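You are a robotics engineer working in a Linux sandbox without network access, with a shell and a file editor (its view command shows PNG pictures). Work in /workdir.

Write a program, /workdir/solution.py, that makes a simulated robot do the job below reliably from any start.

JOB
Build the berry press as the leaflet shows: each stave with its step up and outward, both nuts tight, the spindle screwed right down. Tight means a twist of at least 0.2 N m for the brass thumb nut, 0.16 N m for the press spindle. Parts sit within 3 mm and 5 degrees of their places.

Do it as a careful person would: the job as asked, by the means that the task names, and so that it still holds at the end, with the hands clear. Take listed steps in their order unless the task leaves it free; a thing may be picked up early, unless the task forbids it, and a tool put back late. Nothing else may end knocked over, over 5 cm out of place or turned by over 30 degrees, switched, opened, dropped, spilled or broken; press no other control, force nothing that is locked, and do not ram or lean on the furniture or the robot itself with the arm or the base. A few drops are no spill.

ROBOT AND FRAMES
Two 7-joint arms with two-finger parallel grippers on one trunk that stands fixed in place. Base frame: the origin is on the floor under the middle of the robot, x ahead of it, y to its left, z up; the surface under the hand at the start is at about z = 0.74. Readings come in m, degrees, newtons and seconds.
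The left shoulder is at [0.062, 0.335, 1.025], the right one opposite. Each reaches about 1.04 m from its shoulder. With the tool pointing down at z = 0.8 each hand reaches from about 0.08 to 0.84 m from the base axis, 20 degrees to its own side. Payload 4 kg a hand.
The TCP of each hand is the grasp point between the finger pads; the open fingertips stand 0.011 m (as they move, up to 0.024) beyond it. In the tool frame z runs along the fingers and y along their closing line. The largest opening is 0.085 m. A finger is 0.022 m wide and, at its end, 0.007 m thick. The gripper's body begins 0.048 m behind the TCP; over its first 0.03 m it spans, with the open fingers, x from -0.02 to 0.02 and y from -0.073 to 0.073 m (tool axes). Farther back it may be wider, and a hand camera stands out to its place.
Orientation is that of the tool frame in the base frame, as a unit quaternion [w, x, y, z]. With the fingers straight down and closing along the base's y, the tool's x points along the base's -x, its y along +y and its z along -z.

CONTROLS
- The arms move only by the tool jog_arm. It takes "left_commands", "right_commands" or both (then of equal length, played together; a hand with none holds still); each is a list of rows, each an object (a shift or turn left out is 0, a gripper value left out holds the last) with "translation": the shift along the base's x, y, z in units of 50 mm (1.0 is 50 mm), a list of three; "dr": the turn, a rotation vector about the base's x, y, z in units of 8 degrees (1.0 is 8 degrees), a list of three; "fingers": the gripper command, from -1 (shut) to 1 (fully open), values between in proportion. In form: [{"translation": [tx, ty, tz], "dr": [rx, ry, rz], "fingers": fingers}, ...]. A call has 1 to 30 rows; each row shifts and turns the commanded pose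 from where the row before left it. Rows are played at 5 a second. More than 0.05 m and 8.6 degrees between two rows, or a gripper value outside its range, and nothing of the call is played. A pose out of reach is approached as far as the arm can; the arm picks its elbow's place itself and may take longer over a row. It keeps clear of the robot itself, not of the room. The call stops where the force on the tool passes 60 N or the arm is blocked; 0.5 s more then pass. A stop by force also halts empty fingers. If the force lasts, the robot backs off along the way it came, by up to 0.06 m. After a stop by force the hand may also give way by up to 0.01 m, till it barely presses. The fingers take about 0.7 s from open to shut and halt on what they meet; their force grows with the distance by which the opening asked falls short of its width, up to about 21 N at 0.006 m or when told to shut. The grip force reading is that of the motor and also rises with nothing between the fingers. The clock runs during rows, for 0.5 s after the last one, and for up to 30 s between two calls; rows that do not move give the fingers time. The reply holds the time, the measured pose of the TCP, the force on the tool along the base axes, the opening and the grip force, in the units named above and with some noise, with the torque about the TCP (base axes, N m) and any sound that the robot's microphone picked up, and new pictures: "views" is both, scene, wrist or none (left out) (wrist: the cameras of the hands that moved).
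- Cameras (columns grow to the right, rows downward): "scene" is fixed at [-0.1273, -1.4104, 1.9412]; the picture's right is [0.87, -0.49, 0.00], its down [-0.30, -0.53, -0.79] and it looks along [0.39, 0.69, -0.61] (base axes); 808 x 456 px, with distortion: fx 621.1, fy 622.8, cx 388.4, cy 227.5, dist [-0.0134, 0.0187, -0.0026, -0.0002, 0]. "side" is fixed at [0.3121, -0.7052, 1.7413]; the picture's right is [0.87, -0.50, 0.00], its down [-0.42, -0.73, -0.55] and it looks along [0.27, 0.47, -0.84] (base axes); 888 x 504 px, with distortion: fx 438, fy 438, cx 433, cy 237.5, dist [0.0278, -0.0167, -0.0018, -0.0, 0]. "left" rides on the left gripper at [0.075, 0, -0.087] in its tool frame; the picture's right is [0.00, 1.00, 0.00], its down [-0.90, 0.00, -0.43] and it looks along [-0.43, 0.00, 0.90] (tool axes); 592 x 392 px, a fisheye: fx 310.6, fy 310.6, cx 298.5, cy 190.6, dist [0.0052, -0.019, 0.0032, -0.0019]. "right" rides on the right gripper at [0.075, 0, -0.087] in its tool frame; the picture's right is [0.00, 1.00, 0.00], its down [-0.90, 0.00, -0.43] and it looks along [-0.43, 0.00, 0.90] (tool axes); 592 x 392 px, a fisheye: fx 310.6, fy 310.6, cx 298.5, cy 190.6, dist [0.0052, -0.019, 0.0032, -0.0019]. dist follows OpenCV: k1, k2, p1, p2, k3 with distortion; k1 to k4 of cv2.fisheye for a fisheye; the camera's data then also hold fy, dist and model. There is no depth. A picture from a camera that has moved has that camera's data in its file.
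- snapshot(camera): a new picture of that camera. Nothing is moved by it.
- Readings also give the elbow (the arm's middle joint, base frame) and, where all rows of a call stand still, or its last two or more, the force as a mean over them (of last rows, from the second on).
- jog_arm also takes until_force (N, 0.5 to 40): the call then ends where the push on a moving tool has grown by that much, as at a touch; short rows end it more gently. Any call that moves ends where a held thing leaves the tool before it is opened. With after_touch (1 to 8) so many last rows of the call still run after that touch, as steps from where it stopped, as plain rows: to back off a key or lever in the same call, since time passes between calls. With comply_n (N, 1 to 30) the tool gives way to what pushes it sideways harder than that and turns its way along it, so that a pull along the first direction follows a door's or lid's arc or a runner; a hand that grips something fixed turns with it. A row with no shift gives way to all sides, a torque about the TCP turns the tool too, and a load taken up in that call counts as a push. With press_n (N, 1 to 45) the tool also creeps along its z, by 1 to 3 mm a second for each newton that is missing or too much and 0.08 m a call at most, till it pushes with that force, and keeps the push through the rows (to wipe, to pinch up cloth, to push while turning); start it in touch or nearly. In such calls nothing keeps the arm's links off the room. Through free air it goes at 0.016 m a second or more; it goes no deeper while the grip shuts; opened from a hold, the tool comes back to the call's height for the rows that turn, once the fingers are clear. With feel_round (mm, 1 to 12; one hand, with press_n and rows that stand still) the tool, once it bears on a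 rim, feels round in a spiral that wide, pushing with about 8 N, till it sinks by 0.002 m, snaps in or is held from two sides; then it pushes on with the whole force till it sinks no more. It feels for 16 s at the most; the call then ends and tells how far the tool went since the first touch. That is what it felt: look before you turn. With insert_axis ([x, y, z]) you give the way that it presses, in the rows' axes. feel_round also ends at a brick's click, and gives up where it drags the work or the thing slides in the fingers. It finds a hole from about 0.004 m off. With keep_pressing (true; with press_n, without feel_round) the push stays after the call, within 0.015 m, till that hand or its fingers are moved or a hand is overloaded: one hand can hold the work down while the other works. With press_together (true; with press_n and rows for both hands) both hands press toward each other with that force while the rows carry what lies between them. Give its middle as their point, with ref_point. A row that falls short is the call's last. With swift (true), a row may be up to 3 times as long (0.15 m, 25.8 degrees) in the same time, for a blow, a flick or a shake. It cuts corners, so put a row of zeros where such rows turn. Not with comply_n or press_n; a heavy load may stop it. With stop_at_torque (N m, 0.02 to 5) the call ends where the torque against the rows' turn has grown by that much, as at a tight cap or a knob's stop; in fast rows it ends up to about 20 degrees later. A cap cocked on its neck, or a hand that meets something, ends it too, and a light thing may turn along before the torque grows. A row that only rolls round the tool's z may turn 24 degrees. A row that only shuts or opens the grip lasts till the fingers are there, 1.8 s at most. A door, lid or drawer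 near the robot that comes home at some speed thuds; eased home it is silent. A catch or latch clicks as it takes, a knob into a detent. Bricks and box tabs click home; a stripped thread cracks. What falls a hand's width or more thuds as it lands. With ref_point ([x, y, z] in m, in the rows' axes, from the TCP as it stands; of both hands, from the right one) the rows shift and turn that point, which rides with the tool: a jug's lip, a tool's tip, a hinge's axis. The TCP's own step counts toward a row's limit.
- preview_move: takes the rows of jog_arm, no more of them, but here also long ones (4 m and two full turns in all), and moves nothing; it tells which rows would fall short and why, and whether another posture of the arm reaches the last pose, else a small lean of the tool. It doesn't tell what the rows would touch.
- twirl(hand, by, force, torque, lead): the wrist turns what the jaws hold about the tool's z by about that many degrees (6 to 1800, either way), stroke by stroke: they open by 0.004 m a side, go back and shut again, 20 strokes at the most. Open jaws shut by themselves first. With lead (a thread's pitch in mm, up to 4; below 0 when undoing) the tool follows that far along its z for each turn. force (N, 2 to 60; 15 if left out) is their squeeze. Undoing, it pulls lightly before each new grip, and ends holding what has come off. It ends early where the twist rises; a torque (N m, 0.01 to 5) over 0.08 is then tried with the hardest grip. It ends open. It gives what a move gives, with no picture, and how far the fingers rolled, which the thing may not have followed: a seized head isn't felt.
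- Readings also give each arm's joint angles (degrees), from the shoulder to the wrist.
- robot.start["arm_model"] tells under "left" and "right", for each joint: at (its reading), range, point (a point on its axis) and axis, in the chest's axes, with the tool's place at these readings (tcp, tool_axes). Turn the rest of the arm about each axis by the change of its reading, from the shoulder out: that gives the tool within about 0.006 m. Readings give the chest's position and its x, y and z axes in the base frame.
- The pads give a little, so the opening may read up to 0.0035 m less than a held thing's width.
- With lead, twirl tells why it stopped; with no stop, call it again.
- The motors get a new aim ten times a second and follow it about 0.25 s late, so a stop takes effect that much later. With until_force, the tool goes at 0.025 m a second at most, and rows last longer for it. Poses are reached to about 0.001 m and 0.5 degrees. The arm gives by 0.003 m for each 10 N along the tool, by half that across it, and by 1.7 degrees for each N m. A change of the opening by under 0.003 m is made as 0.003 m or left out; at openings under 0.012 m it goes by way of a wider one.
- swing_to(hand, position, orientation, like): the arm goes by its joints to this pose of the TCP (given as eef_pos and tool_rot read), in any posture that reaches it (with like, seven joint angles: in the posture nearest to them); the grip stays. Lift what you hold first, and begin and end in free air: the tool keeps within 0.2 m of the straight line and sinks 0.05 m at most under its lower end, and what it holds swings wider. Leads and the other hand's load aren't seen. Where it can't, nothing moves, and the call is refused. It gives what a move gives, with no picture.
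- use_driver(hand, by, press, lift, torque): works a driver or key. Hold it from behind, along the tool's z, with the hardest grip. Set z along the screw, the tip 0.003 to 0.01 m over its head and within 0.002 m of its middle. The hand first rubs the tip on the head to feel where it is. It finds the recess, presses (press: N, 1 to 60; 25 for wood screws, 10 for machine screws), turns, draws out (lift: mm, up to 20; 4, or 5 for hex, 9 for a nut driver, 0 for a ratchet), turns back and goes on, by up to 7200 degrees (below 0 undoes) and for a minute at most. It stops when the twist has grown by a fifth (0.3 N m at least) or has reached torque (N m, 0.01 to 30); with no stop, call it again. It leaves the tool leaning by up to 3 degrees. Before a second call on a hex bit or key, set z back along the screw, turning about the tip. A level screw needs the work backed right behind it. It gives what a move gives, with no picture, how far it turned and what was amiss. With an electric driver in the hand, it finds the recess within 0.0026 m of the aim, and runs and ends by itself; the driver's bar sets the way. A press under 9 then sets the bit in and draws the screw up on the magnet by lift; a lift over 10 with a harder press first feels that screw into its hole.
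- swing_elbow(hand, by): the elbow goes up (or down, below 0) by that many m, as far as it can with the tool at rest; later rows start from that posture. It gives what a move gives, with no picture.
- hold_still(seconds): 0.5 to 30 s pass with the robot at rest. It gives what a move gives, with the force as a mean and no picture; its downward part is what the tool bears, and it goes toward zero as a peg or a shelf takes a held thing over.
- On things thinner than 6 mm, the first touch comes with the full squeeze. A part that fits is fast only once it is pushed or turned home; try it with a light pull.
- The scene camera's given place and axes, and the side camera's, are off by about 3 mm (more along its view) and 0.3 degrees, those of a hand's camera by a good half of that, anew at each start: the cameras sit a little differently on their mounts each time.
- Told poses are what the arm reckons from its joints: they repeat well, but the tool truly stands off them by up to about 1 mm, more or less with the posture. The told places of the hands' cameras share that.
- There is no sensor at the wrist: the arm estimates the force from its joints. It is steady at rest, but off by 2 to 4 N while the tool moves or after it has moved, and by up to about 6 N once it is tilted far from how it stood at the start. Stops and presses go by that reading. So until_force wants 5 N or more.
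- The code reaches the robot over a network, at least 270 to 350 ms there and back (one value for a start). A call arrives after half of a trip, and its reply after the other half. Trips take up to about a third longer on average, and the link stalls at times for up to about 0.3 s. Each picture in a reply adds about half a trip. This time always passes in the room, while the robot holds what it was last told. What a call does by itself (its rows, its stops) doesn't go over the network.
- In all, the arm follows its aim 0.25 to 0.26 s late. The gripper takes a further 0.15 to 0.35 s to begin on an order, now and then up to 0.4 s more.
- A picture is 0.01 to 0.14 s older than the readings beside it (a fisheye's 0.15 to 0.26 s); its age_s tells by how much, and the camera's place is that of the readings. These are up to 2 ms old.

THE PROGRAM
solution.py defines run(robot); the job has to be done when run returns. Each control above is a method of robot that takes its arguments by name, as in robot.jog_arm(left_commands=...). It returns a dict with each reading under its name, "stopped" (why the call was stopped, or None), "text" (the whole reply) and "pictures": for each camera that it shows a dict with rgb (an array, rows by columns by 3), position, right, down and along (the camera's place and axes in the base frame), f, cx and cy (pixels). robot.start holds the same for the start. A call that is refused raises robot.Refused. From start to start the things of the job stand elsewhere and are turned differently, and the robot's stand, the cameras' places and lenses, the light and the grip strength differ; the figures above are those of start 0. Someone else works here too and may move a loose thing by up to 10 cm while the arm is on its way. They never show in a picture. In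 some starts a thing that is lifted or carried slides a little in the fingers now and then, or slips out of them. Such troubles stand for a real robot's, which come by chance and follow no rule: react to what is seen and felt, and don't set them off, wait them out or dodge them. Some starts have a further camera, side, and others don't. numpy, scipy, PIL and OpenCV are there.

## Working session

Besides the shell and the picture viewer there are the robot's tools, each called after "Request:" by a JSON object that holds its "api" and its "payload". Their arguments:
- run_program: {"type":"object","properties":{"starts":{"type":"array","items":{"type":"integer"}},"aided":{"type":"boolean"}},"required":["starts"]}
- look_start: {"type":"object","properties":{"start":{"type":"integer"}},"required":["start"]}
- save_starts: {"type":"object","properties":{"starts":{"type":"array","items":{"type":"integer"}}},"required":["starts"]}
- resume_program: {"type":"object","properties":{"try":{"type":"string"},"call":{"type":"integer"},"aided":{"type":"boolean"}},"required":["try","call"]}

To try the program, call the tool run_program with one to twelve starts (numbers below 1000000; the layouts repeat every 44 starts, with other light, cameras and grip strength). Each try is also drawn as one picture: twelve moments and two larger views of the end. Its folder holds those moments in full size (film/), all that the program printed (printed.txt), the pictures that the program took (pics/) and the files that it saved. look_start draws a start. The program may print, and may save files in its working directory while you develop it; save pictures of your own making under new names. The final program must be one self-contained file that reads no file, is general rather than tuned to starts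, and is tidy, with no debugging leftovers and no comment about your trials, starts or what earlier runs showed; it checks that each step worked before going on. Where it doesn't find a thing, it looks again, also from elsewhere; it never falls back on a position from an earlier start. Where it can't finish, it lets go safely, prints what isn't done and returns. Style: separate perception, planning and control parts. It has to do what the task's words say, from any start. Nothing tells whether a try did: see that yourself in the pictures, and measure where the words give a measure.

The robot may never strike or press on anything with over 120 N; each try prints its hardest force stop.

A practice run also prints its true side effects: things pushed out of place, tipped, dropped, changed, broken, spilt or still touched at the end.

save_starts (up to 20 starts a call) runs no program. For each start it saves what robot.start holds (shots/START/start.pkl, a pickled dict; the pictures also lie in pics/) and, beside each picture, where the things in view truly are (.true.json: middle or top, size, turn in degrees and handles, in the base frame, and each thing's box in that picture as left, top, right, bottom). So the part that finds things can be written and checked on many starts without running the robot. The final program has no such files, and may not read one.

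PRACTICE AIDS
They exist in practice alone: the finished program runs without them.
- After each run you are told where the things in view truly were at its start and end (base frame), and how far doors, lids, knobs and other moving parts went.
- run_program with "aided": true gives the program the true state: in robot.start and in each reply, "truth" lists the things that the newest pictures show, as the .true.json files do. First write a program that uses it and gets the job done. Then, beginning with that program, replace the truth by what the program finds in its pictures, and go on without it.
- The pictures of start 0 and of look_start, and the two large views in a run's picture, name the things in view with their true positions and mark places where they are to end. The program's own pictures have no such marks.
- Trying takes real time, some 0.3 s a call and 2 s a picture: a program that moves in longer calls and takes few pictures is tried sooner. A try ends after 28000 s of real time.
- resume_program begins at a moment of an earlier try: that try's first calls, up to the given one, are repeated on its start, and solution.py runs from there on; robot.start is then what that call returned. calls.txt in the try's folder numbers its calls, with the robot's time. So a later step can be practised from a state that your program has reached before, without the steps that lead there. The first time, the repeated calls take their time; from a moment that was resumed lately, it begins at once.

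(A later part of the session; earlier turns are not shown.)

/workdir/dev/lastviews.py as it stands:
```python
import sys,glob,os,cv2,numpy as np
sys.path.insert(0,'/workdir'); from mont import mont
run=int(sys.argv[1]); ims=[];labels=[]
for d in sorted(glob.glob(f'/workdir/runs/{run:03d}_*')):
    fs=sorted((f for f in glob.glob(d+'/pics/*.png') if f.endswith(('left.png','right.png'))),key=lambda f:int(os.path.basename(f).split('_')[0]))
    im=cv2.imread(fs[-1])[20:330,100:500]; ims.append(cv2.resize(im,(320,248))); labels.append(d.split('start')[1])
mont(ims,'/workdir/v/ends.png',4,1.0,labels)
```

View /workdir/v/ends.png

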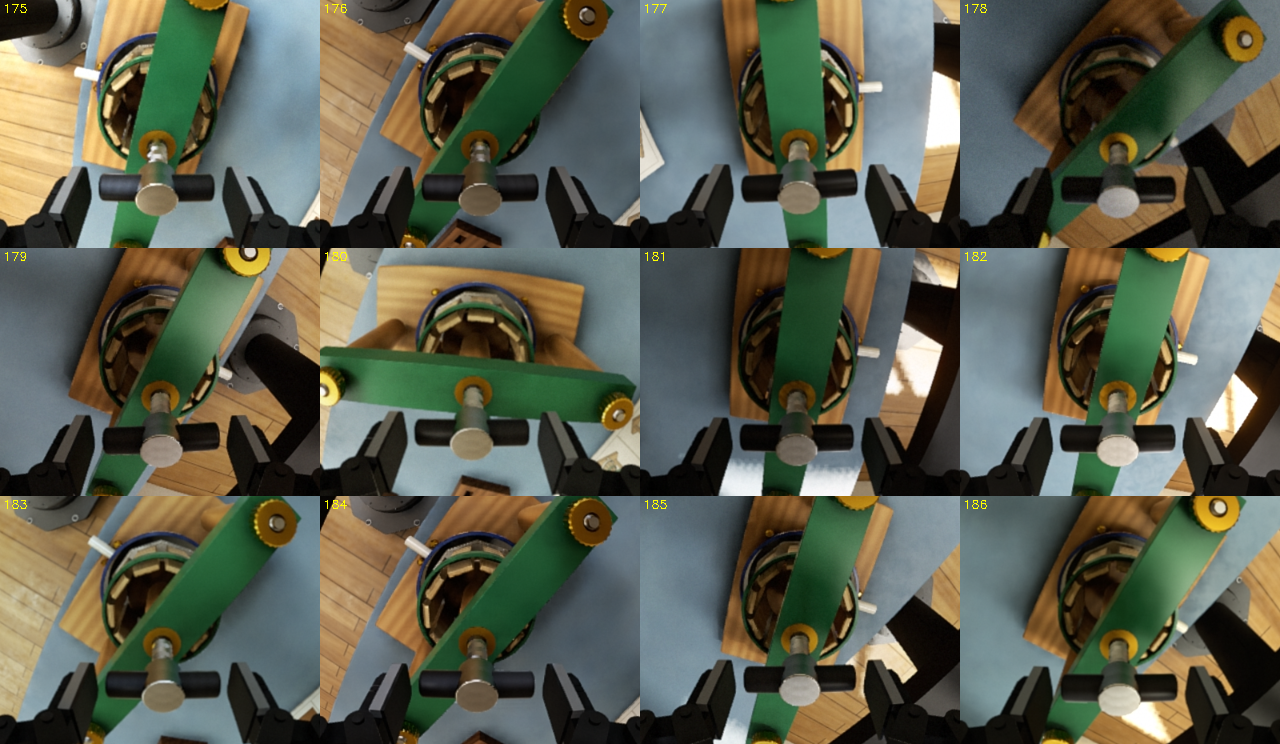

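Request:
{"api": "run_program", "payload": {"starts": [187,188,189,190,191,192,193,194,195,196,197,198]}}

```text
start 187: the program ran to its end; ended at 2910 s after 1233 calls; force stops 0; side effects: none; picture: runs/082_start187/film.png
truly, at the start (base frame, m): press base middle [0.667, -0.07, 0.836], turned -2.0 degrees; juice pan middle [0.646, 0.168, 0.755], turned 5.0 degrees; basket stave middle [0.618, -0.319, 0.792], turned -59.0 degrees; basket stave middle [0.64, -0.355, 0.792], turned -59.0 degrees; basket stave middle [0.661, -0.391, 0.792], turned -59.0 degrees; basket stave middle [0.682, -0.427, 0.792], turned -59.0 degrees; basket stave middle [0.704, -0.463, 0.792], turned -59.0 degrees; basket stave middle [0.663, -0.292, 0.792], turned -59.0 degrees; basket stave middle [0.684, -0.329, 0.792], turned -59.0 degrees; basket stave middle [0.706, -0.365, 0.792], turned -59.0 degrees; basket stave middle [0.727, -0.401, 0.792], turned -59.0 degrees; basket stave middle [0.749, -0.437, 0.792], turned -59.0 degrees; green hoop middle [0.871, 0.401, 0.748], turned -86.0 degrees; press stamp middle [0.468, 0.144, 0.788], turned 169.0 degrees; press post middle [0.455, -0.028, 0.802], turned 170.0 degrees; press post middle [0.554, 0.411, 0.802], turned 147.0 degrees
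truly, at the end (base frame, m): press base middle [0.52, -0.04, 0.836], turned 68.0 degrees; juice pan middle [0.536, -0.046, 0.783], turned 68.0 degrees; basket stave middle [0.525, 0.003, 0.819], turned 176.0 degrees; basket stave middle [0.498, -0.003, 0.819], turned -148.0 degrees; basket stave middle [0.48, -0.024, 0.819], turned -112.0 degrees; basket stave middle [0.518, -0.084, 0.819], turned -4.0 degrees; basket stave middle [0.562, -0.056, 0.819], turned 68.0 degrees; basket stave middle [0.478, -0.051, 0.819], turned -76.0 degrees; basket stave middle [0.492, -0.074, 0.819], turned -39.0 degrees; basket stave middle [0.544, -0.078, 0.819], turned 31.0 degrees; basket stave middle [0.564, -0.029, 0.819], turned 104.0 degrees; basket stave middle [0.55, -0.006, 0.819], turned 140.0 degrees; green hoop middle [0.521, -0.04, 0.855], turned -78.0 degrees; press stamp middle [0.52, -0.04, 0.838], turned 161.0 degrees; press post middle [0.557, 0.053, 0.83], turned 136.0 degrees; press post middle [0.482, -0.133, 0.83], turned 60.0 degrees
Trouble: the stamp is not seen where it was.
The press is built.

start 188: the program ran to its end; ended at 2212 s after 923 calls; force stops 0; side effects: none; picture: runs/082_start188/film.png
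truly, at the start (base frame, m): press base middle [0.646, 0.033, 0.836], turned -99.0 degrees; juice pan middle [0.699, 0.262, 0.755], turned -90.0 degrees; basket stave middle [0.636, -0.2, 0.792], turned -74.0 degrees; basket stave middle [0.647, -0.24, 0.792], turned -74.0 degrees; basket stave middle [0.659, -0.281, 0.792], turned -74.0 degrees; basket stave middle [0.67, -0.321, 0.792], turned -74.0 degrees; basket stave middle [0.681, -0.362, 0.792], turned -74.0 degrees; basket stave middle [0.686, -0.186, 0.792], turned -74.0 degrees; basket stave middle [0.697, -0.226, 0.792], turned -74.0 degrees; basket stave middle [0.709, -0.267, 0.792], turned -74.0 degrees; basket stave middle [0.72, -0.307, 0.792], turned -74.0 degrees; basket stave middle [0.731, -0.348, 0.792], turned -74.0 degrees; green hoop middle [0.833, 0.475, 0.748], turned 170.0 degrees; press stamp middle [0.54, 0.249, 0.788], turned -12.0 degrees; press post middle [0.439, 0.382, 0.802], turned -23.0 degrees; press post middle [0.56, 0.406, 0.802], turned 162.0 degrees
truly, at the end (base frame, m): press base middle [0.49, 0.022, 0.836], turned -84.0 degrees; juice pan middle [0.473, 0.02, 0.783], turned -84.0 degrees; basket stave middle [0.507, -0.017, 0.819], turned 24.0 degrees; basket stave middle [0.527, 0.001, 0.819], turned 60.0 degrees; basket stave middle [0.533, 0.027, 0.819], turned 96.0 degrees; basket stave middle [0.521, 0.052, 0.819], turned 133.0 degrees; basket stave middle [0.498, 0.065, 0.819], turned 168.0 degrees; basket stave middle [0.471, 0.062, 0.819], turned -155.0 degrees; basket stave middle [0.451, 0.045, 0.819], turned -120.0 degrees; basket stave middle [0.445, 0.018, 0.819], turned -83.0 degrees; basket stave middle [0.457, -0.008, 0.819], turned -47.0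 degrees; basket stave middle [0.48, -0.021, 0.819], turned -12.0 degrees; green hoop middle [0.49, 0.022, 0.855], turned 160.0 degrees; press stamp middle [0.489, 0.023, 0.838], turned -13.0 degrees; press post middle [0.5, -0.078, 0.83], turned -44.0 degrees; press post middle [0.479, 0.122, 0.83], turned 134.0 degrees
Trouble: the left hand stopped in row 3 (left hand): the held thing left the tool; the commanded pose is now the measured one.
The press is built.

start 189: the program ran to its end; ended at 2444 s after 963 calls; force stops 0; side effects: none; picture: runs/082_start189/film.png
truly, at the start (base frame, m): press base middle [0.639, -0.035, 0.836], turned -93.0 degrees; juice pan middle [0.568, 0.211, 0.755], turned -85.0 degrees; basket stave middle [0.64, -0.243, 0.792], turned -107.0 degrees; basket stave middle [0.628, -0.284, 0.792], turned -107.0 degrees; basket stave middle [0.616, -0.324, 0.792], turned -107.0 degrees; basket stave middle [0.603, -0.364, 0.792], turned -107.0 degrees; basket stave middle [0.591, -0.404, 0.792], turned -107.0 degrees; basket stave middle [0.69, -0.259, 0.792], turned -107.0 degrees; basket stave middle [0.678, -0.299, 0.792], turned -107.0 degrees; basket stave middle [0.665, -0.339, 0.792], turned -107.0 degrees; basket stave middle [0.653, -0.379, 0.792], turned -107.0 degrees; basket stave middle [0.64, -0.419, 0.792], turned -107.0 degrees; green hoop middle [0.716, 0.361, 0.748], turned 87.0 degrees; press stamp middle [0.402, 0.168, 0.788], turned -164.0 degrees; press post middle [0.494, 0.42, 0.802], turned 18.0 degrees; press post middle [0.454, 0.081, 0.802], turned -162.0 degrees
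truly, at the end (base frame, m): press base middle [0.43, -0.04, 0.836], turned -92.0 degrees; juice pan middle [0.413, -0.04, 0.783], turned -92.0 degrees; basket stave middle [0.445, 0.0, 0.819], turned 160.0 degrees; basket stave middle [0.466, -0.017, 0.819], turned 124.0 degrees; basket stave middle [0.473, -0.042, 0.819], turned 88.0 degrees; basket stave middle [0.464, -0.068, 0.819], turned 52.0 degrees; basket stave middle [0.441, -0.083, 0.819], turned 16.0 degrees; basket stave middle [0.415, -0.082, 0.819], turned -20.0 degrees; basket stave middle [0.393, -0.065, 0.819], turned -56.0 degrees; basket stave middle [0.386, -0.039, 0.819], turned -92.0 degrees; basket stave middle [0.395, -0.014, 0.819], turned -128.0 degrees; basket stave middle [0.418, 0.002, 0.819], turned -164.0 degrees; green hoop middle [0.429, -0.04, 0.855], turned 23.0 degrees; press stamp middle [0.43, -0.04, 0.838], turned -168.0 degrees; press post middle [0.433, 0.061, 0.83], turned -9.0 degrees; press post middle [0.426, -0.14, 0.83], turned 128.0 degrees
Trouble: the beam is not seen where it was.
The press is built.

start 190: the program ran to its end; ended at 2236 s after 914 calls; force stops 0; side effects: none; picture: runs/082_start190/film.png
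truly, at the start (base frame, m): press base middle [0.594, 0.005, 0.836], turned -98.0 degrees; juice pan middle [0.582, 0.231, 0.755], turned -91.0 degrees; basket stave middle [0.622, -0.233, 0.792], turned -109.0 degrees; basket stave middle [0.608, -0.272, 0.792], turned -109.0 degrees; basket stave middle [0.595, -0.312, 0.792], turned -109.0 degrees; basket stave middle [0.581, -0.352, 0.792], turned -109.0 degrees; basket stave middle [0.567, -0.391, 0.792], turned -109.0 degrees; basket stave middle [0.671, -0.25, 0.792], turned -109.0 degrees; basket stave middle [0.658, -0.289, 0.792], turned -109.0 degrees; basket stave middle [0.644, -0.329, 0.792], turned -109.0 degrees; basket stave middle [0.63, -0.369, 0.792], turned -109.0 degrees; basket stave middle [0.616, -0.408, 0.792], turned -109.0 degrees; green hoop middle [0.659, 0.377, 0.748], turned 98.0 degrees; press stamp middle [0.372, 0.301, 0.788], turned -102.0 degrees; press post middle [0.453, 0.259, 0.802], turned -88.0 degrees; press post middle [0.506, 0.386, 0.802], turned 55.0 degrees
truly, at the end (base frame, m): press base middle [0.481, -0.02, 0.836], turned -98.0 degrees; juice pan middle [0.465, -0.018, 0.783], turned -98.0 degrees; basket stave middle [0.474, 0.024, 0.819], turned -170.0 degrees; basket stave middle [0.52, 0.0, 0.819], turned 118.0 degrees; basket stave middle [0.524, -0.026, 0.819], turned 81.0 degrees; basket stave middle [0.513, -0.051, 0.819], turned 45.0 degrees; basket stave middle [0.488, -0.064, 0.819], turned 9.0 degrees; basket stave middle [0.462, -0.059, 0.819], turned -26.0 degrees; basket stave middle [0.442, -0.04, 0.819], turned -62.0 degrees; basket stave middle [0.438, -0.014, 0.819], turned -98.0 degrees; basket stave middle [0.45, 0.011, 0.819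], turned -134.0 degrees; basket stave middle [0.501, 0.02, 0.819], turned 152.0 degrees; green hoop middle [0.48, -0.02, 0.855], turned 61.0 degrees; press stamp middle [0.481, -0.02, 0.838], turned -141.0 degrees; press post middle [0.467, -0.119, 0.83], turned 180.0 degrees; press post middle [0.495, 0.079, 0.83], turned 23.0 degrees
The press is built.

start 191: the program ran to its end; ended at 2220 s after 920 calls; force stops 0; side effects: none; picture: runs/082_start191/film.png
truly, at the start (base frame, m): press base middle [0.631, 0.006, 0.836], turned -168.0 degrees; juice pan middle [0.691, 0.245, 0.755], turned -74.0 degrees; basket stave middle [0.674, -0.189, 0.792], turned -86.0 degrees; basket stave middle [0.677, -0.23, 0.792], turned -86.0 degrees; basket stave middle [0.681, -0.272, 0.792], turned -86.0 degrees; basket stave middle [0.684, -0.314, 0.792], turned -86.0 degrees; basket stave middle [0.687, -0.356, 0.792], turned -86.0 degrees; basket stave middle [0.726, -0.185, 0.792], turned -86.0 degrees; basket stave middle [0.729, -0.227, 0.792], turned -86.0 degrees; basket stave middle [0.732, -0.268, 0.792], turned -86.0 degrees; basket stave middle [0.735, -0.31, 0.792], turned -86.0 degrees; basket stave middle [0.739, -0.352, 0.792], turned -86.0 degrees; green hoop middle [0.773, 0.423, 0.748], turned 26.0 degrees; press stamp middle [0.53, 0.287, 0.788], turned -91.0 degrees; press post middle [0.461, 0.272, 0.802], turned 95.0 degrees; press post middle [0.514, 0.412, 0.802], turned -139.0 degrees
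truly, at the end (base frame, m): press base middle [0.491, -0.02, 0.836], turned -98.0 degrees; juice pan middle [0.474, -0.018, 0.783], turned -98.0 degrees; basket stave middle [0.509, 0.019, 0.819], turned 154.0 degrees; basket stave middle [0.534, -0.026, 0.819], turned 82.0 degrees; basket stave middle [0.498, -0.063, 0.819], turned 10.0 degrees; basket stave middle [0.522, -0.05, 0.819], turned 46.0 degrees; basket stave middle [0.528, 0.001, 0.819], turned 118.0 degrees; basket stave middle [0.471, -0.06, 0.819], turned -26.0 degrees; basket stave middle [0.447, -0.014, 0.819], turned -97.0 degrees; basket stave middle [0.483, 0.023, 0.819], turned -170.0 degrees; basket stave middle [0.459, 0.011, 0.819], turned -134.0 degrees; basket stave middle [0.451, -0.041, 0.819], turned -62.0 degrees; green hoop middle [0.491, -0.02, 0.855], turned -96.0 degrees; press stamp middle [0.491, -0.02, 0.838], turned -129.0 degrees; press post middle [0.477, -0.119, 0.83], turned 29.0 degrees; press post middle [0.506, 0.08, 0.83], turned -178.0 degrees
The press is built.

start 192: the program ran to its end; ended at 2472 s after 973 calls; force stops 0; side effects: none; picture: runs/082_start192/film.png
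truly, at the start (base frame, m): press base middle [0.572, -0.043, 0.836], turned 95.0 degrees; juice pan middle [0.576, 0.188, 0.755], turned -100.0 degrees; basket stave middle [0.61, -0.231, 0.792], turned -105.0 degrees; basket stave middle [0.599, -0.271, 0.792], turned -105.0 degrees; basket stave middle [0.588, -0.312, 0.792], turned -105.0 degrees; basket stave middle [0.577, -0.352, 0.792], turned -105.0 degrees; basket stave middle [0.566, -0.393, 0.792], turned -105.0 degrees; basket stave middle [0.661, -0.244, 0.792], turned -105.0 degrees; basket stave middle [0.65, -0.285, 0.792], turned -105.0 degrees; basket stave middle [0.638, -0.325, 0.792], turned -105.0 degrees; basket stave middle [0.627, -0.366, 0.792], turned -105.0 degrees; basket stave middle [0.616, -0.407, 0.792], turned -105.0 degrees; green hoop middle [0.736, 0.39, 0.748], turned -76.0 degrees; press stamp middle [0.374, 0.171, 0.788], turned -79.0 degrees; press post middle [0.396, 0.283, 0.802], turned -54.0 degrees; press post middle [0.527, 0.414, 0.802], turned -126.0 degrees
truly, at the end (base frame, m): press base middle [0.441, -0.019, 0.836], turned 101.0 degrees; juice pan middle [0.457, -0.016, 0.783], turned 101.0 degrees; basket stave middle [0.436, -0.063, 0.819], turned -8.0 degrees; basket stave middle [0.411, -0.051, 0.819], turned -44.0 degrees; basket stave middle [0.398, -0.028, 0.819], turned -80.0 degrees; basket stave middle [0.401, 0.0, 0.819], turned -115.0 degrees; basket stave middle [0.42, 0.019, 0.819], turned -151.0 degrees; basket stave middle [0.447, 0.024, 0.819], turned 173.0 degrees; basket stave middle [0.472, 0.013, 0.819], turned 136.0 degrees; basket stave middle [0.484, -0.011, 0.819], turned 101.0 degrees; basket stave middle [0.481, -0.038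, 0.819], turned 64.0 degrees; basket stave middle [0.463, -0.058, 0.819], turned 29.0 degrees; green hoop middle [0.442, -0.019, 0.855], turned -100.0 degrees; press stamp middle [0.441, -0.018, 0.838], turned -101.0 degrees; press post middle [0.423, 0.079, 0.83], turned -103.0 degrees; press post middle [0.459, -0.118, 0.83], turned 153.0 degrees
Trouble: the hands with the base stopped in row 12 (right hand): the held thing left the tool; the commanded pose is now the measured one.
Trouble: the pan is not seen where it was.
The press is built.

start 193: the program ran to its end; ended at 2938 s after 1292 calls; force stops 0; side effects: none; picture: runs/082_start193/film.png
truly, at the start (base frame, m): press base middle [0.591, -0.096, 0.836], turned 90.0 degrees; juice pan middle [0.633, 0.149, 0.755], turned -112.0 degrees; basket stave middle [0.584, -0.351, 0.792], turned -96.0 degrees; basket stave middle [0.579, -0.392, 0.792], turned -96.0 degrees; basket stave middle [0.575, -0.434, 0.792], turned -96.0 degrees; basket stave middle [0.57, -0.476, 0.792], turned -96.0 degrees; basket stave middle [0.565, -0.518, 0.792], turned -96.0 degrees; basket stave middle [0.636, -0.357, 0.792], turned -96.0 degrees; basket stave middle [0.631, -0.398, 0.792], turned -96.0 degrees; basket stave middle [0.626, -0.44, 0.792], turned -96.0 degrees; basket stave middle [0.622, -0.482, 0.792], turned -96.0 degrees; basket stave middle [0.617, -0.523, 0.792], turned -96.0 degrees; green hoop middle [0.706, 0.372, 0.748], turned -28.0 degrees; press stamp middle [0.409, 0.136, 0.788], turned 99.0 degrees; press post middle [0.363, -0.199, 0.802], turned -115.0 degrees; press post middle [0.468, 0.32, 0.802], turned -131.0 degrees
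truly, at the end (base frame, m): press base middle [0.48, -0.06, 0.836], turned 60.0 degrees; juice pan middle [0.494, -0.067, 0.783], turned 60.0 degrees; basket stave middle [0.462, -0.019, 0.819], turned -156.0 degrees; basket stave middle [0.489, -0.016, 0.819], turned 168.0 degrees; basket stave middle [0.442, -0.037, 0.819], turned -120.0 degrees; basket stave middle [0.436, -0.064, 0.819], turned -84.0 degrees; basket stave middle [0.447, -0.089, 0.819], turned -48.0 degrees; basket stave middle [0.498, -0.099, 0.819], turned 24.0 degrees; basket stave middle [0.471, -0.102, 0.819], turned -11.0 degrees; basket stave middle [0.518, -0.081, 0.819], turned 60.0 degrees; basket stave middle [0.523, -0.054, 0.819], turned 96.0 degrees; basket stave middle [0.512, -0.03, 0.819], turned 134.0 degrees; green hoop middle [0.48, -0.061, 0.855], turned -86.0 degrees; press stamp middle [0.479, -0.06, 0.838], turned 94.0 degrees; press post middle [0.531, 0.027, 0.83], turned -84.0 degrees; press post middle [0.43, -0.145, 0.83], turned 142.0 degrees
Trouble: the right hand stopped in row 23 (right hand): the held thing left the tool; the commanded pose is now the measured one.
Trouble: the nut 1 does not go into its place.
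The press is built.

start 194: the program ran to its end; ended at 2283 s after 903 calls; force stops 0; side effects: none; picture: runs/082_start194/film.png
truly, at the start (base frame, m): press base middle [0.637, 0.005, 0.836], turned -79.0 degrees; juice pan middle [0.622, 0.228, 0.755], turned -92.0 degrees; basket stave middle [0.6, -0.242, 0.792], turned -78.0 degrees; basket stave middle [0.609, -0.283, 0.792], turned -78.0 degrees; basket stave middle [0.618, -0.324, 0.792], turned -78.0 degrees; basket stave middle [0.627, -0.365, 0.792], turned -78.0 degrees; basket stave middle [0.635, -0.406, 0.792], turned -78.0 degrees; basket stave middle [0.651, -0.231, 0.792], turned -78.0 degrees; basket stave middle [0.66, -0.272, 0.792], turned -78.0 degrees; basket stave middle [0.669, -0.313, 0.792], turned -78.0 degrees; basket stave middle [0.677, -0.354, 0.792], turned -78.0 degrees; basket stave middle [0.686, -0.395, 0.792], turned -78.0 degrees; green hoop middle [0.824, 0.375, 0.748], turned 41.0 degrees; press stamp middle [0.478, 0.186, 0.788], turned -83.0 degrees; press post middle [0.469, 0.327, 0.802], turned -25.0 degrees; press post middle [0.542, 0.358, 0.802], turned -59.0 degrees
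truly, at the end (base frame, m): press base middle [0.463, -0.022, 0.836], turned -93.0 degrees; juice pan middle [0.445, -0.022, 0.783], turned -92.0 degrees; basket stave middle [0.474, -0.065, 0.819], turned 15.0 degrees; basket stave middle [0.496, -0.05, 0.819], turned 52.0 degrees; basket stave middle [0.505, -0.025, 0.819], turned 88.0 degrees; basket stave middle [0.498, 0.002, 0.819], turned 124.0 degrees; basket stave middle [0.477, 0.018, 0.819], turned 160.0 degrees; basket stave middle [0.45, 0.02, 0.819], turned -164.0 degrees; basket stave middle [0.427, 0.004, 0.819], turned -128.0 degrees; basket stave middle [0.418, -0.021, 0.819], turned -92.0 degrees; basket stave middle [0.425, -0.047, 0.819], turned -57.0 degrees; basket stave middle [0.447, -0.064, 0.819], turned -20.0 degrees; green hoop middle [0.463, -0.022, 0.855], turned -78.0 degrees; press stamp middle [0.461, -0.022, 0.838], turned -91.0 degrees; press post middle [0.457, -0.122, 0.83], turned -130.0 degrees; press post middle [0.468, 0.078, 0.83], turned -100.0 degrees
The press is built.

start 195: the program ran to its end; ended at 2647 s after 1113 calls; force stops 0; side effects: none; picture: runs/082_start195/film.png
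truly, at the start (base frame, m): press base middle [0.656, -0.017, 0.836], turned -89.0 degrees; juice pan middle [0.67, 0.219, 0.755], turned -95.0 degrees; basket stave middle [0.691, -0.206, 0.792], turned -107.0 degrees; basket stave middle [0.679, -0.246, 0.792], turned -107.0 degrees; basket stave middle [0.667, -0.286, 0.792], turned -107.0 degrees; basket stave middle [0.655, -0.326, 0.792], turned -107.0 degrees; basket stave middle [0.643, -0.366, 0.792], turned -107.0 degrees; basket stave middle [0.741, -0.221, 0.792], turned -107.0 degrees; basket stave middle [0.729, -0.261, 0.792], turned -107.0 degrees; basket stave middle [0.717, -0.301, 0.792], turned -107.0 degrees; basket stave middle [0.704, -0.341, 0.792], turned -107.0 degrees; basket stave middle [0.692, -0.381, 0.792], turned -107.0 degrees; green hoop middle [0.591, 0.374, 0.748], turned -15.0 degrees; press stamp middle [0.442, 0.303, 0.788], turned 75.0 degrees; press post middle [0.477, 0.14, 0.802], turned -161.0 degrees; press post middle [0.472, 0.423, 0.802], turned 123.0 degrees
truly, at the end (base frame, m): press base middle [0.491, 0.021, 0.836], turned -82.0 degrees; juice pan middle [0.475, 0.018, 0.783], turned -82.0 degrees; basket stave middle [0.472, 0.06, 0.819], turned -154.0 degrees; basket stave middle [0.522, 0.051, 0.819], turned 134.0 degrees; basket stave middle [0.534, 0.027, 0.819], turned 98.0 degrees; basket stave middle [0.53, 0.001, 0.819], turned 62.0 degrees; basket stave middle [0.51, -0.019, 0.819], turned 25.0 degrees; basket stave middle [0.483, -0.023, 0.819], turned -10.0 degrees; basket stave middle [0.459, -0.01, 0.819], turned -45.0 degrees; basket stave middle [0.447, 0.014, 0.819], turned -81.0 degrees; basket stave middle [0.452, 0.041, 0.819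], turned -118.0 degrees; basket stave middle [0.498, 0.064, 0.819], turned 170.0 degrees; green hoop middle [0.492, 0.021, 0.855], turned -43.0 degrees; press stamp middle [0.491, 0.021, 0.838], turned 54.0 degrees; press post middle [0.476, 0.119, 0.83], turned -146.0 degrees; press post middle [0.505, -0.079, 0.83], turned 99.0 degrees
Trouble: the hands with the base stopped in row 23 (left hand): the held thing left the tool; the commanded pose is now the measured one.
Trouble: the left hand stopped in row 4 (left hand): the held thing left the tool; the commanded pose is now the measured one.
The press is built.

start 196: the program ran to its end; ended at 2845 s after 1127 calls; force stops 0; side effects: none; picture: runs/082_start196/film.png
truly, at the start (base frame, m): press base middle [0.657, -0.047, 0.836], turned -91.0 degrees; juice pan middle [0.696, 0.168, 0.755], turned -86.0 degrees; basket stave middle [0.641, -0.22, 0.792], turned -93.0 degrees; basket stave middle [0.638, -0.262, 0.792], turned -93.0 degrees; basket stave middle [0.636, -0.304, 0.792], turned -93.0 degrees; basket stave middle [0.634, -0.346, 0.792], turned -93.0 degrees; basket stave middle [0.632, -0.388, 0.792], turned -93.0 degrees; basket stave middle [0.692, -0.223, 0.792], turned -93.0 degrees; basket stave middle [0.69, -0.265, 0.792], turned -93.0 degrees; basket stave middle [0.688, -0.307, 0.792], turned -93.0 degrees; basket stave middle [0.686, -0.349, 0.792], turned -93.0 degrees; basket stave middle [0.684, -0.391, 0.792], turned -93.0 degrees; green hoop middle [0.567, 0.388, 0.748], turned -133.0 degrees; press stamp middle [0.549, 0.188, 0.788], turned -109.0 degrees; press post middle [0.804, 0.047, 0.802], turned 97.0 degrees; press post middle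 [0.451, 0.271, 0.802], turned 124.0 degrees
truly, at the end (base frame, m): press base middle [0.48, -0.021, 0.836], turned -91.0 degrees; juice pan middle [0.464, -0.021, 0.783], turned -91.0 degrees; basket stave middle [0.494, 0.02, 0.819], turned 161.0 degrees; basket stave middle [0.516, 0.004, 0.819], turned 125.0 degrees; basket stave middle [0.524, -0.022, 0.819], turned 89.0 degrees; basket stave middle [0.494, -0.063, 0.819], turned 17.0 degrees; basket stave middle [0.516, -0.048, 0.819], turned 53.0 degrees; basket stave middle [0.467, -0.063, 0.819], turned -19.0 degrees; basket stave middle [0.445, -0.046, 0.819], turned -55.0 degrees; basket stave middle [0.437, -0.02, 0.819], turned -91.0 degrees; basket stave middle [0.467, 0.02, 0.819], turned -163.0 degrees; basket stave middle [0.445, 0.005, 0.819], turned -127.0 degrees; green hoop middle [0.48, -0.021, 0.855], turned -155.0 degrees; press stamp middle [0.48, -0.021, 0.838], turned -129.0 degrees; press post middle [0.482, 0.078, 0.83], turned 94.0 degrees; press post middle [0.479, -0.121, 0.83], turned 23.0 degrees
Trouble: the left hand stopped in row 3 (left hand): the held thing left the tool; the commanded pose is now the measured one.
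Trouble: the stamp is not seen where it was.
Trouble: the fingers did not get hold of the stamp.
Trouble: the right hand falls short of its aim.
Trouble: the fingers met something on the way to the spindle.
The press is built.

start 197: the program ran to its end; ended at 2391 s after 954 calls; force stops 0; side effects: none; picture: runs/082_start197/film.png
truly, at the start (base frame, m): press base middle [0.592, -0.104, 0.836], turned -92.0 degrees; juice pan middle [0.474, 0.114, 0.755], turned -96.0 degrees; basket stave middle [0.56, -0.333, 0.792], turned -90.0 degrees; basket stave middle [0.56, -0.375, 0.792], turned -90.0 degrees; basket stave middle [0.56, -0.417, 0.792], turned -90.0 degrees; basket stave middle [0.56, -0.459, 0.792], turned -90.0 degrees; basket stave middle [0.56, -0.501, 0.792], turned -90.0 degrees; basket stave middle [0.612, -0.332, 0.792], turned -90.0 degrees; basket stave middle [0.612, -0.374, 0.792], turned -90.0 degrees; basket stave middle [0.612, -0.416, 0.792], turned -90.0 degrees; basket stave middle [0.612, -0.458, 0.792], turned -90.0 degrees; basket stave middle [0.612, -0.5, 0.792], turned -90.0 degrees; green hoop middle [0.646, 0.273, 0.748], turned 83.0 degrees; press stamp middle [0.441, 0.358, 0.788], turned 177.0 degrees; press post middle [0.328, 0.036, 0.802], turned 24.0 degrees; press post middle [0.411, -0.031, 0.802], turned 71.0 degrees
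truly, at the end (base frame, m): press base middle [0.47, 0.001, 0.836], turned -92.0 degrees; juice pan middle [0.452, 0.001, 0.783], turned -92.0 degrees; basket stave middle [0.481, -0.041, 0.819], turned 16.0 degrees; basket stave middle [0.503, -0.027, 0.819], turned 53.0 degrees; basket stave middle [0.512, -0.001, 0.819], turned 88.0 degrees; basket stave middle [0.505, 0.026, 0.819], turned 124.0 degrees; basket stave middle [0.484, 0.042, 0.819], turned 160.0 degrees; basket stave middle [0.457, 0.043, 0.819], turned -164.0 degrees; basket stave middle [0.434, 0.028, 0.819], turned -128.0 degrees; basket stave middle [0.425, 0.003, 0.819], turned -93.0 degrees; basket stave middle [0.432, -0.024, 0.819], turned -57.0 degrees; basket stave middle [0.454, -0.04, 0.819], turned -20.0 degrees; green hoop middle [0.47, 0.001, 0.855], turned 49.0 degrees; press stamp middle [0.47, 0.001, 0.838], turned 138.0 degrees; press post middle [0.474, 0.101, 0.83], turned 49.0 degrees; press post middle [0.466, -0.1, 0.83], turned 81.0 degrees
Trouble: the pan is not seen where it was.
The press is built.

start 198: the program ran to its end; ended at 2356 s after 987 calls; force stops 0; side effects: none; picture: runs/082_start198/film.png
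truly, at the start (base frame, m): press base middle [0.729, -0.16, 0.836], turned 83.0 degrees; juice pan middle [0.664, 0.117, 0.755], turned -88.0 degrees; basket stave middle [0.74, -0.368, 0.792], turned -110.0 degrees; basket stave middle [0.726, -0.407, 0.792], turned -110.0 degrees; basket stave middle [0.712, -0.447, 0.792], turned -110.0 degrees; basket stave middle [0.698, -0.487, 0.792], turned -110.0 degrees; basket stave middle [0.684, -0.526, 0.792], turned -110.0 degrees; basket stave middle [0.789, -0.386, 0.792], turned -110.0 degrees; basket stave middle [0.775, -0.425, 0.792], turned -110.0 degrees; basket stave middle [0.761, -0.465, 0.792], turned -110.0 degrees; basket stave middle [0.747, -0.504, 0.792], turned -110.0 degrees; basket stave middle [0.733, -0.544, 0.792], turned -110.0 degrees; green hoop middle [0.799, 0.299, 0.748], turned 124.0 degrees; press stamp middle [0.562, 0.283, 0.788], turned 40.0 degrees; press post middle [0.589, 0.003, 0.802], turned 50.0 degrees; press post middle [0.518, 0.107, 0.802], turned 54.0 degrees
truly, at the end (base frame, m): press base middle [0.54, 0.02, 0.836], turned 98.0 degrees; juice pan middle [0.556, 0.022, 0.783], turned 97.0 degrees; basket stave middle [0.531, -0.023, 0.819], turned -11.0 degrees; basket stave middle [0.508, -0.01, 0.819], turned -48.0 degrees; basket stave middle [0.496, 0.015, 0.819], turned -83.0 degrees; basket stave middle [0.502, 0.042, 0.819], turned -119.0 degrees; basket stave middle [0.522, 0.061, 0.819], turned -155.0 degrees; basket stave middle [0.548, 0.063, 0.819], turned 169.0 degrees; basket stave middle [0.572, 0.05, 0.819], turned 132.0 degrees; basket stave middle [0.584, 0.026, 0.819], turned 97.0 degrees; basket stave middle [0.579, 0.0, 0.819], turned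 61.0 degrees; basket stave middle [0.559, -0.019, 0.819], turned 24.0 degrees; green hoop middle [0.54, 0.02, 0.855], turned 162.0 degrees; press stamp middle [0.54, 0.02, 0.838], turned 10.0 degrees; press post middle [0.525, 0.12, 0.83], turned 45.0 degrees; press post middle [0.553, -0.079, 0.83], turned 16.0 degrees
The press is built.
```

```bash
cd /workdir && python3 dev/lastviews.py 82; cat dev/errs.py | head -50
```

```text
"""errors of the true parts against their places on the base: python3 dev/errs.py RUN [steps]"""
import sys,glob,re,ast,numpy as np
def rot(a): a=np.radians(a); return np.array([[np.cos(a),-np.sin(a)],[np.sin(a),np.cos(a)]])
def errs(T):
    b=[t for t in T if t[0]=='press base']
    if not b: return None
    b=b[0]; c=np.array(b[1][:2]); by=b[2]-90; R=rot(by); out={}
    po=[np.array(t[1][:2]) for t in T if t[0]=='press post' and abs(t[1][2]-.83)<.003]
    st=[t for t in T if t[0]=='basket stave' and abs(t[1][2]-.82)<.004]
    for t in T:
        p=np.array(t[1][:2])
        if t[0]=='juice pan' and t[1][2]>.78:
            q=p-.016*rot(t[2]-90)[:,0]; out['pan']=(R.T@(q-c)*1000,(t[2]-b[2]+180)%360-180)
        if t[0]=='green hoop' and t[1][2]>.84: out['hoop']=(R.T@(p-c)*1000,t[3])
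        if t[0]=='press stamp' and t[1][2]>.83: out['stamp']=(R.T@(p-c)*1000,t[3])
    e=[]
    for t in st:
        q=R.T@(np.array(t[1][:2])-c); a=np.degrees(np.arctan2(q[1],q[0])); k=round(a/36)
        e.append(q-.044*rot(36*k)[:,0])
    if e: e=1000*np.array(e); out['staves']=(e.mean(axis=0),np.round(np.linalg.norm(e,axis=1).max(),1))
    return out
def fmt(o): return ' '.join('%s(%.1f %.1f|%s)'%(k,*v[0],v[1]) for k,v in o.items())
if __name__=='__main__':
  for d in sorted(glob.glob('/workdir/runs/%03d_start*'%int(sys.argv[1]))):
    step=None; last={}
    for l in open(d+'/log.txt'):
        if '== step' in l: step=int(l.split()[3])
        if 'TRUTH' in l:
            o=errs(ast.literal_eval(l[l.index('TRUTH')+6:]))
            if o: last[step]=o
    want=[int(a) for a in sys.argv[2:]]
    for s in want or [max(last)]:
        if s in last: print(d[-8:],s,fmt(last[s]))
```

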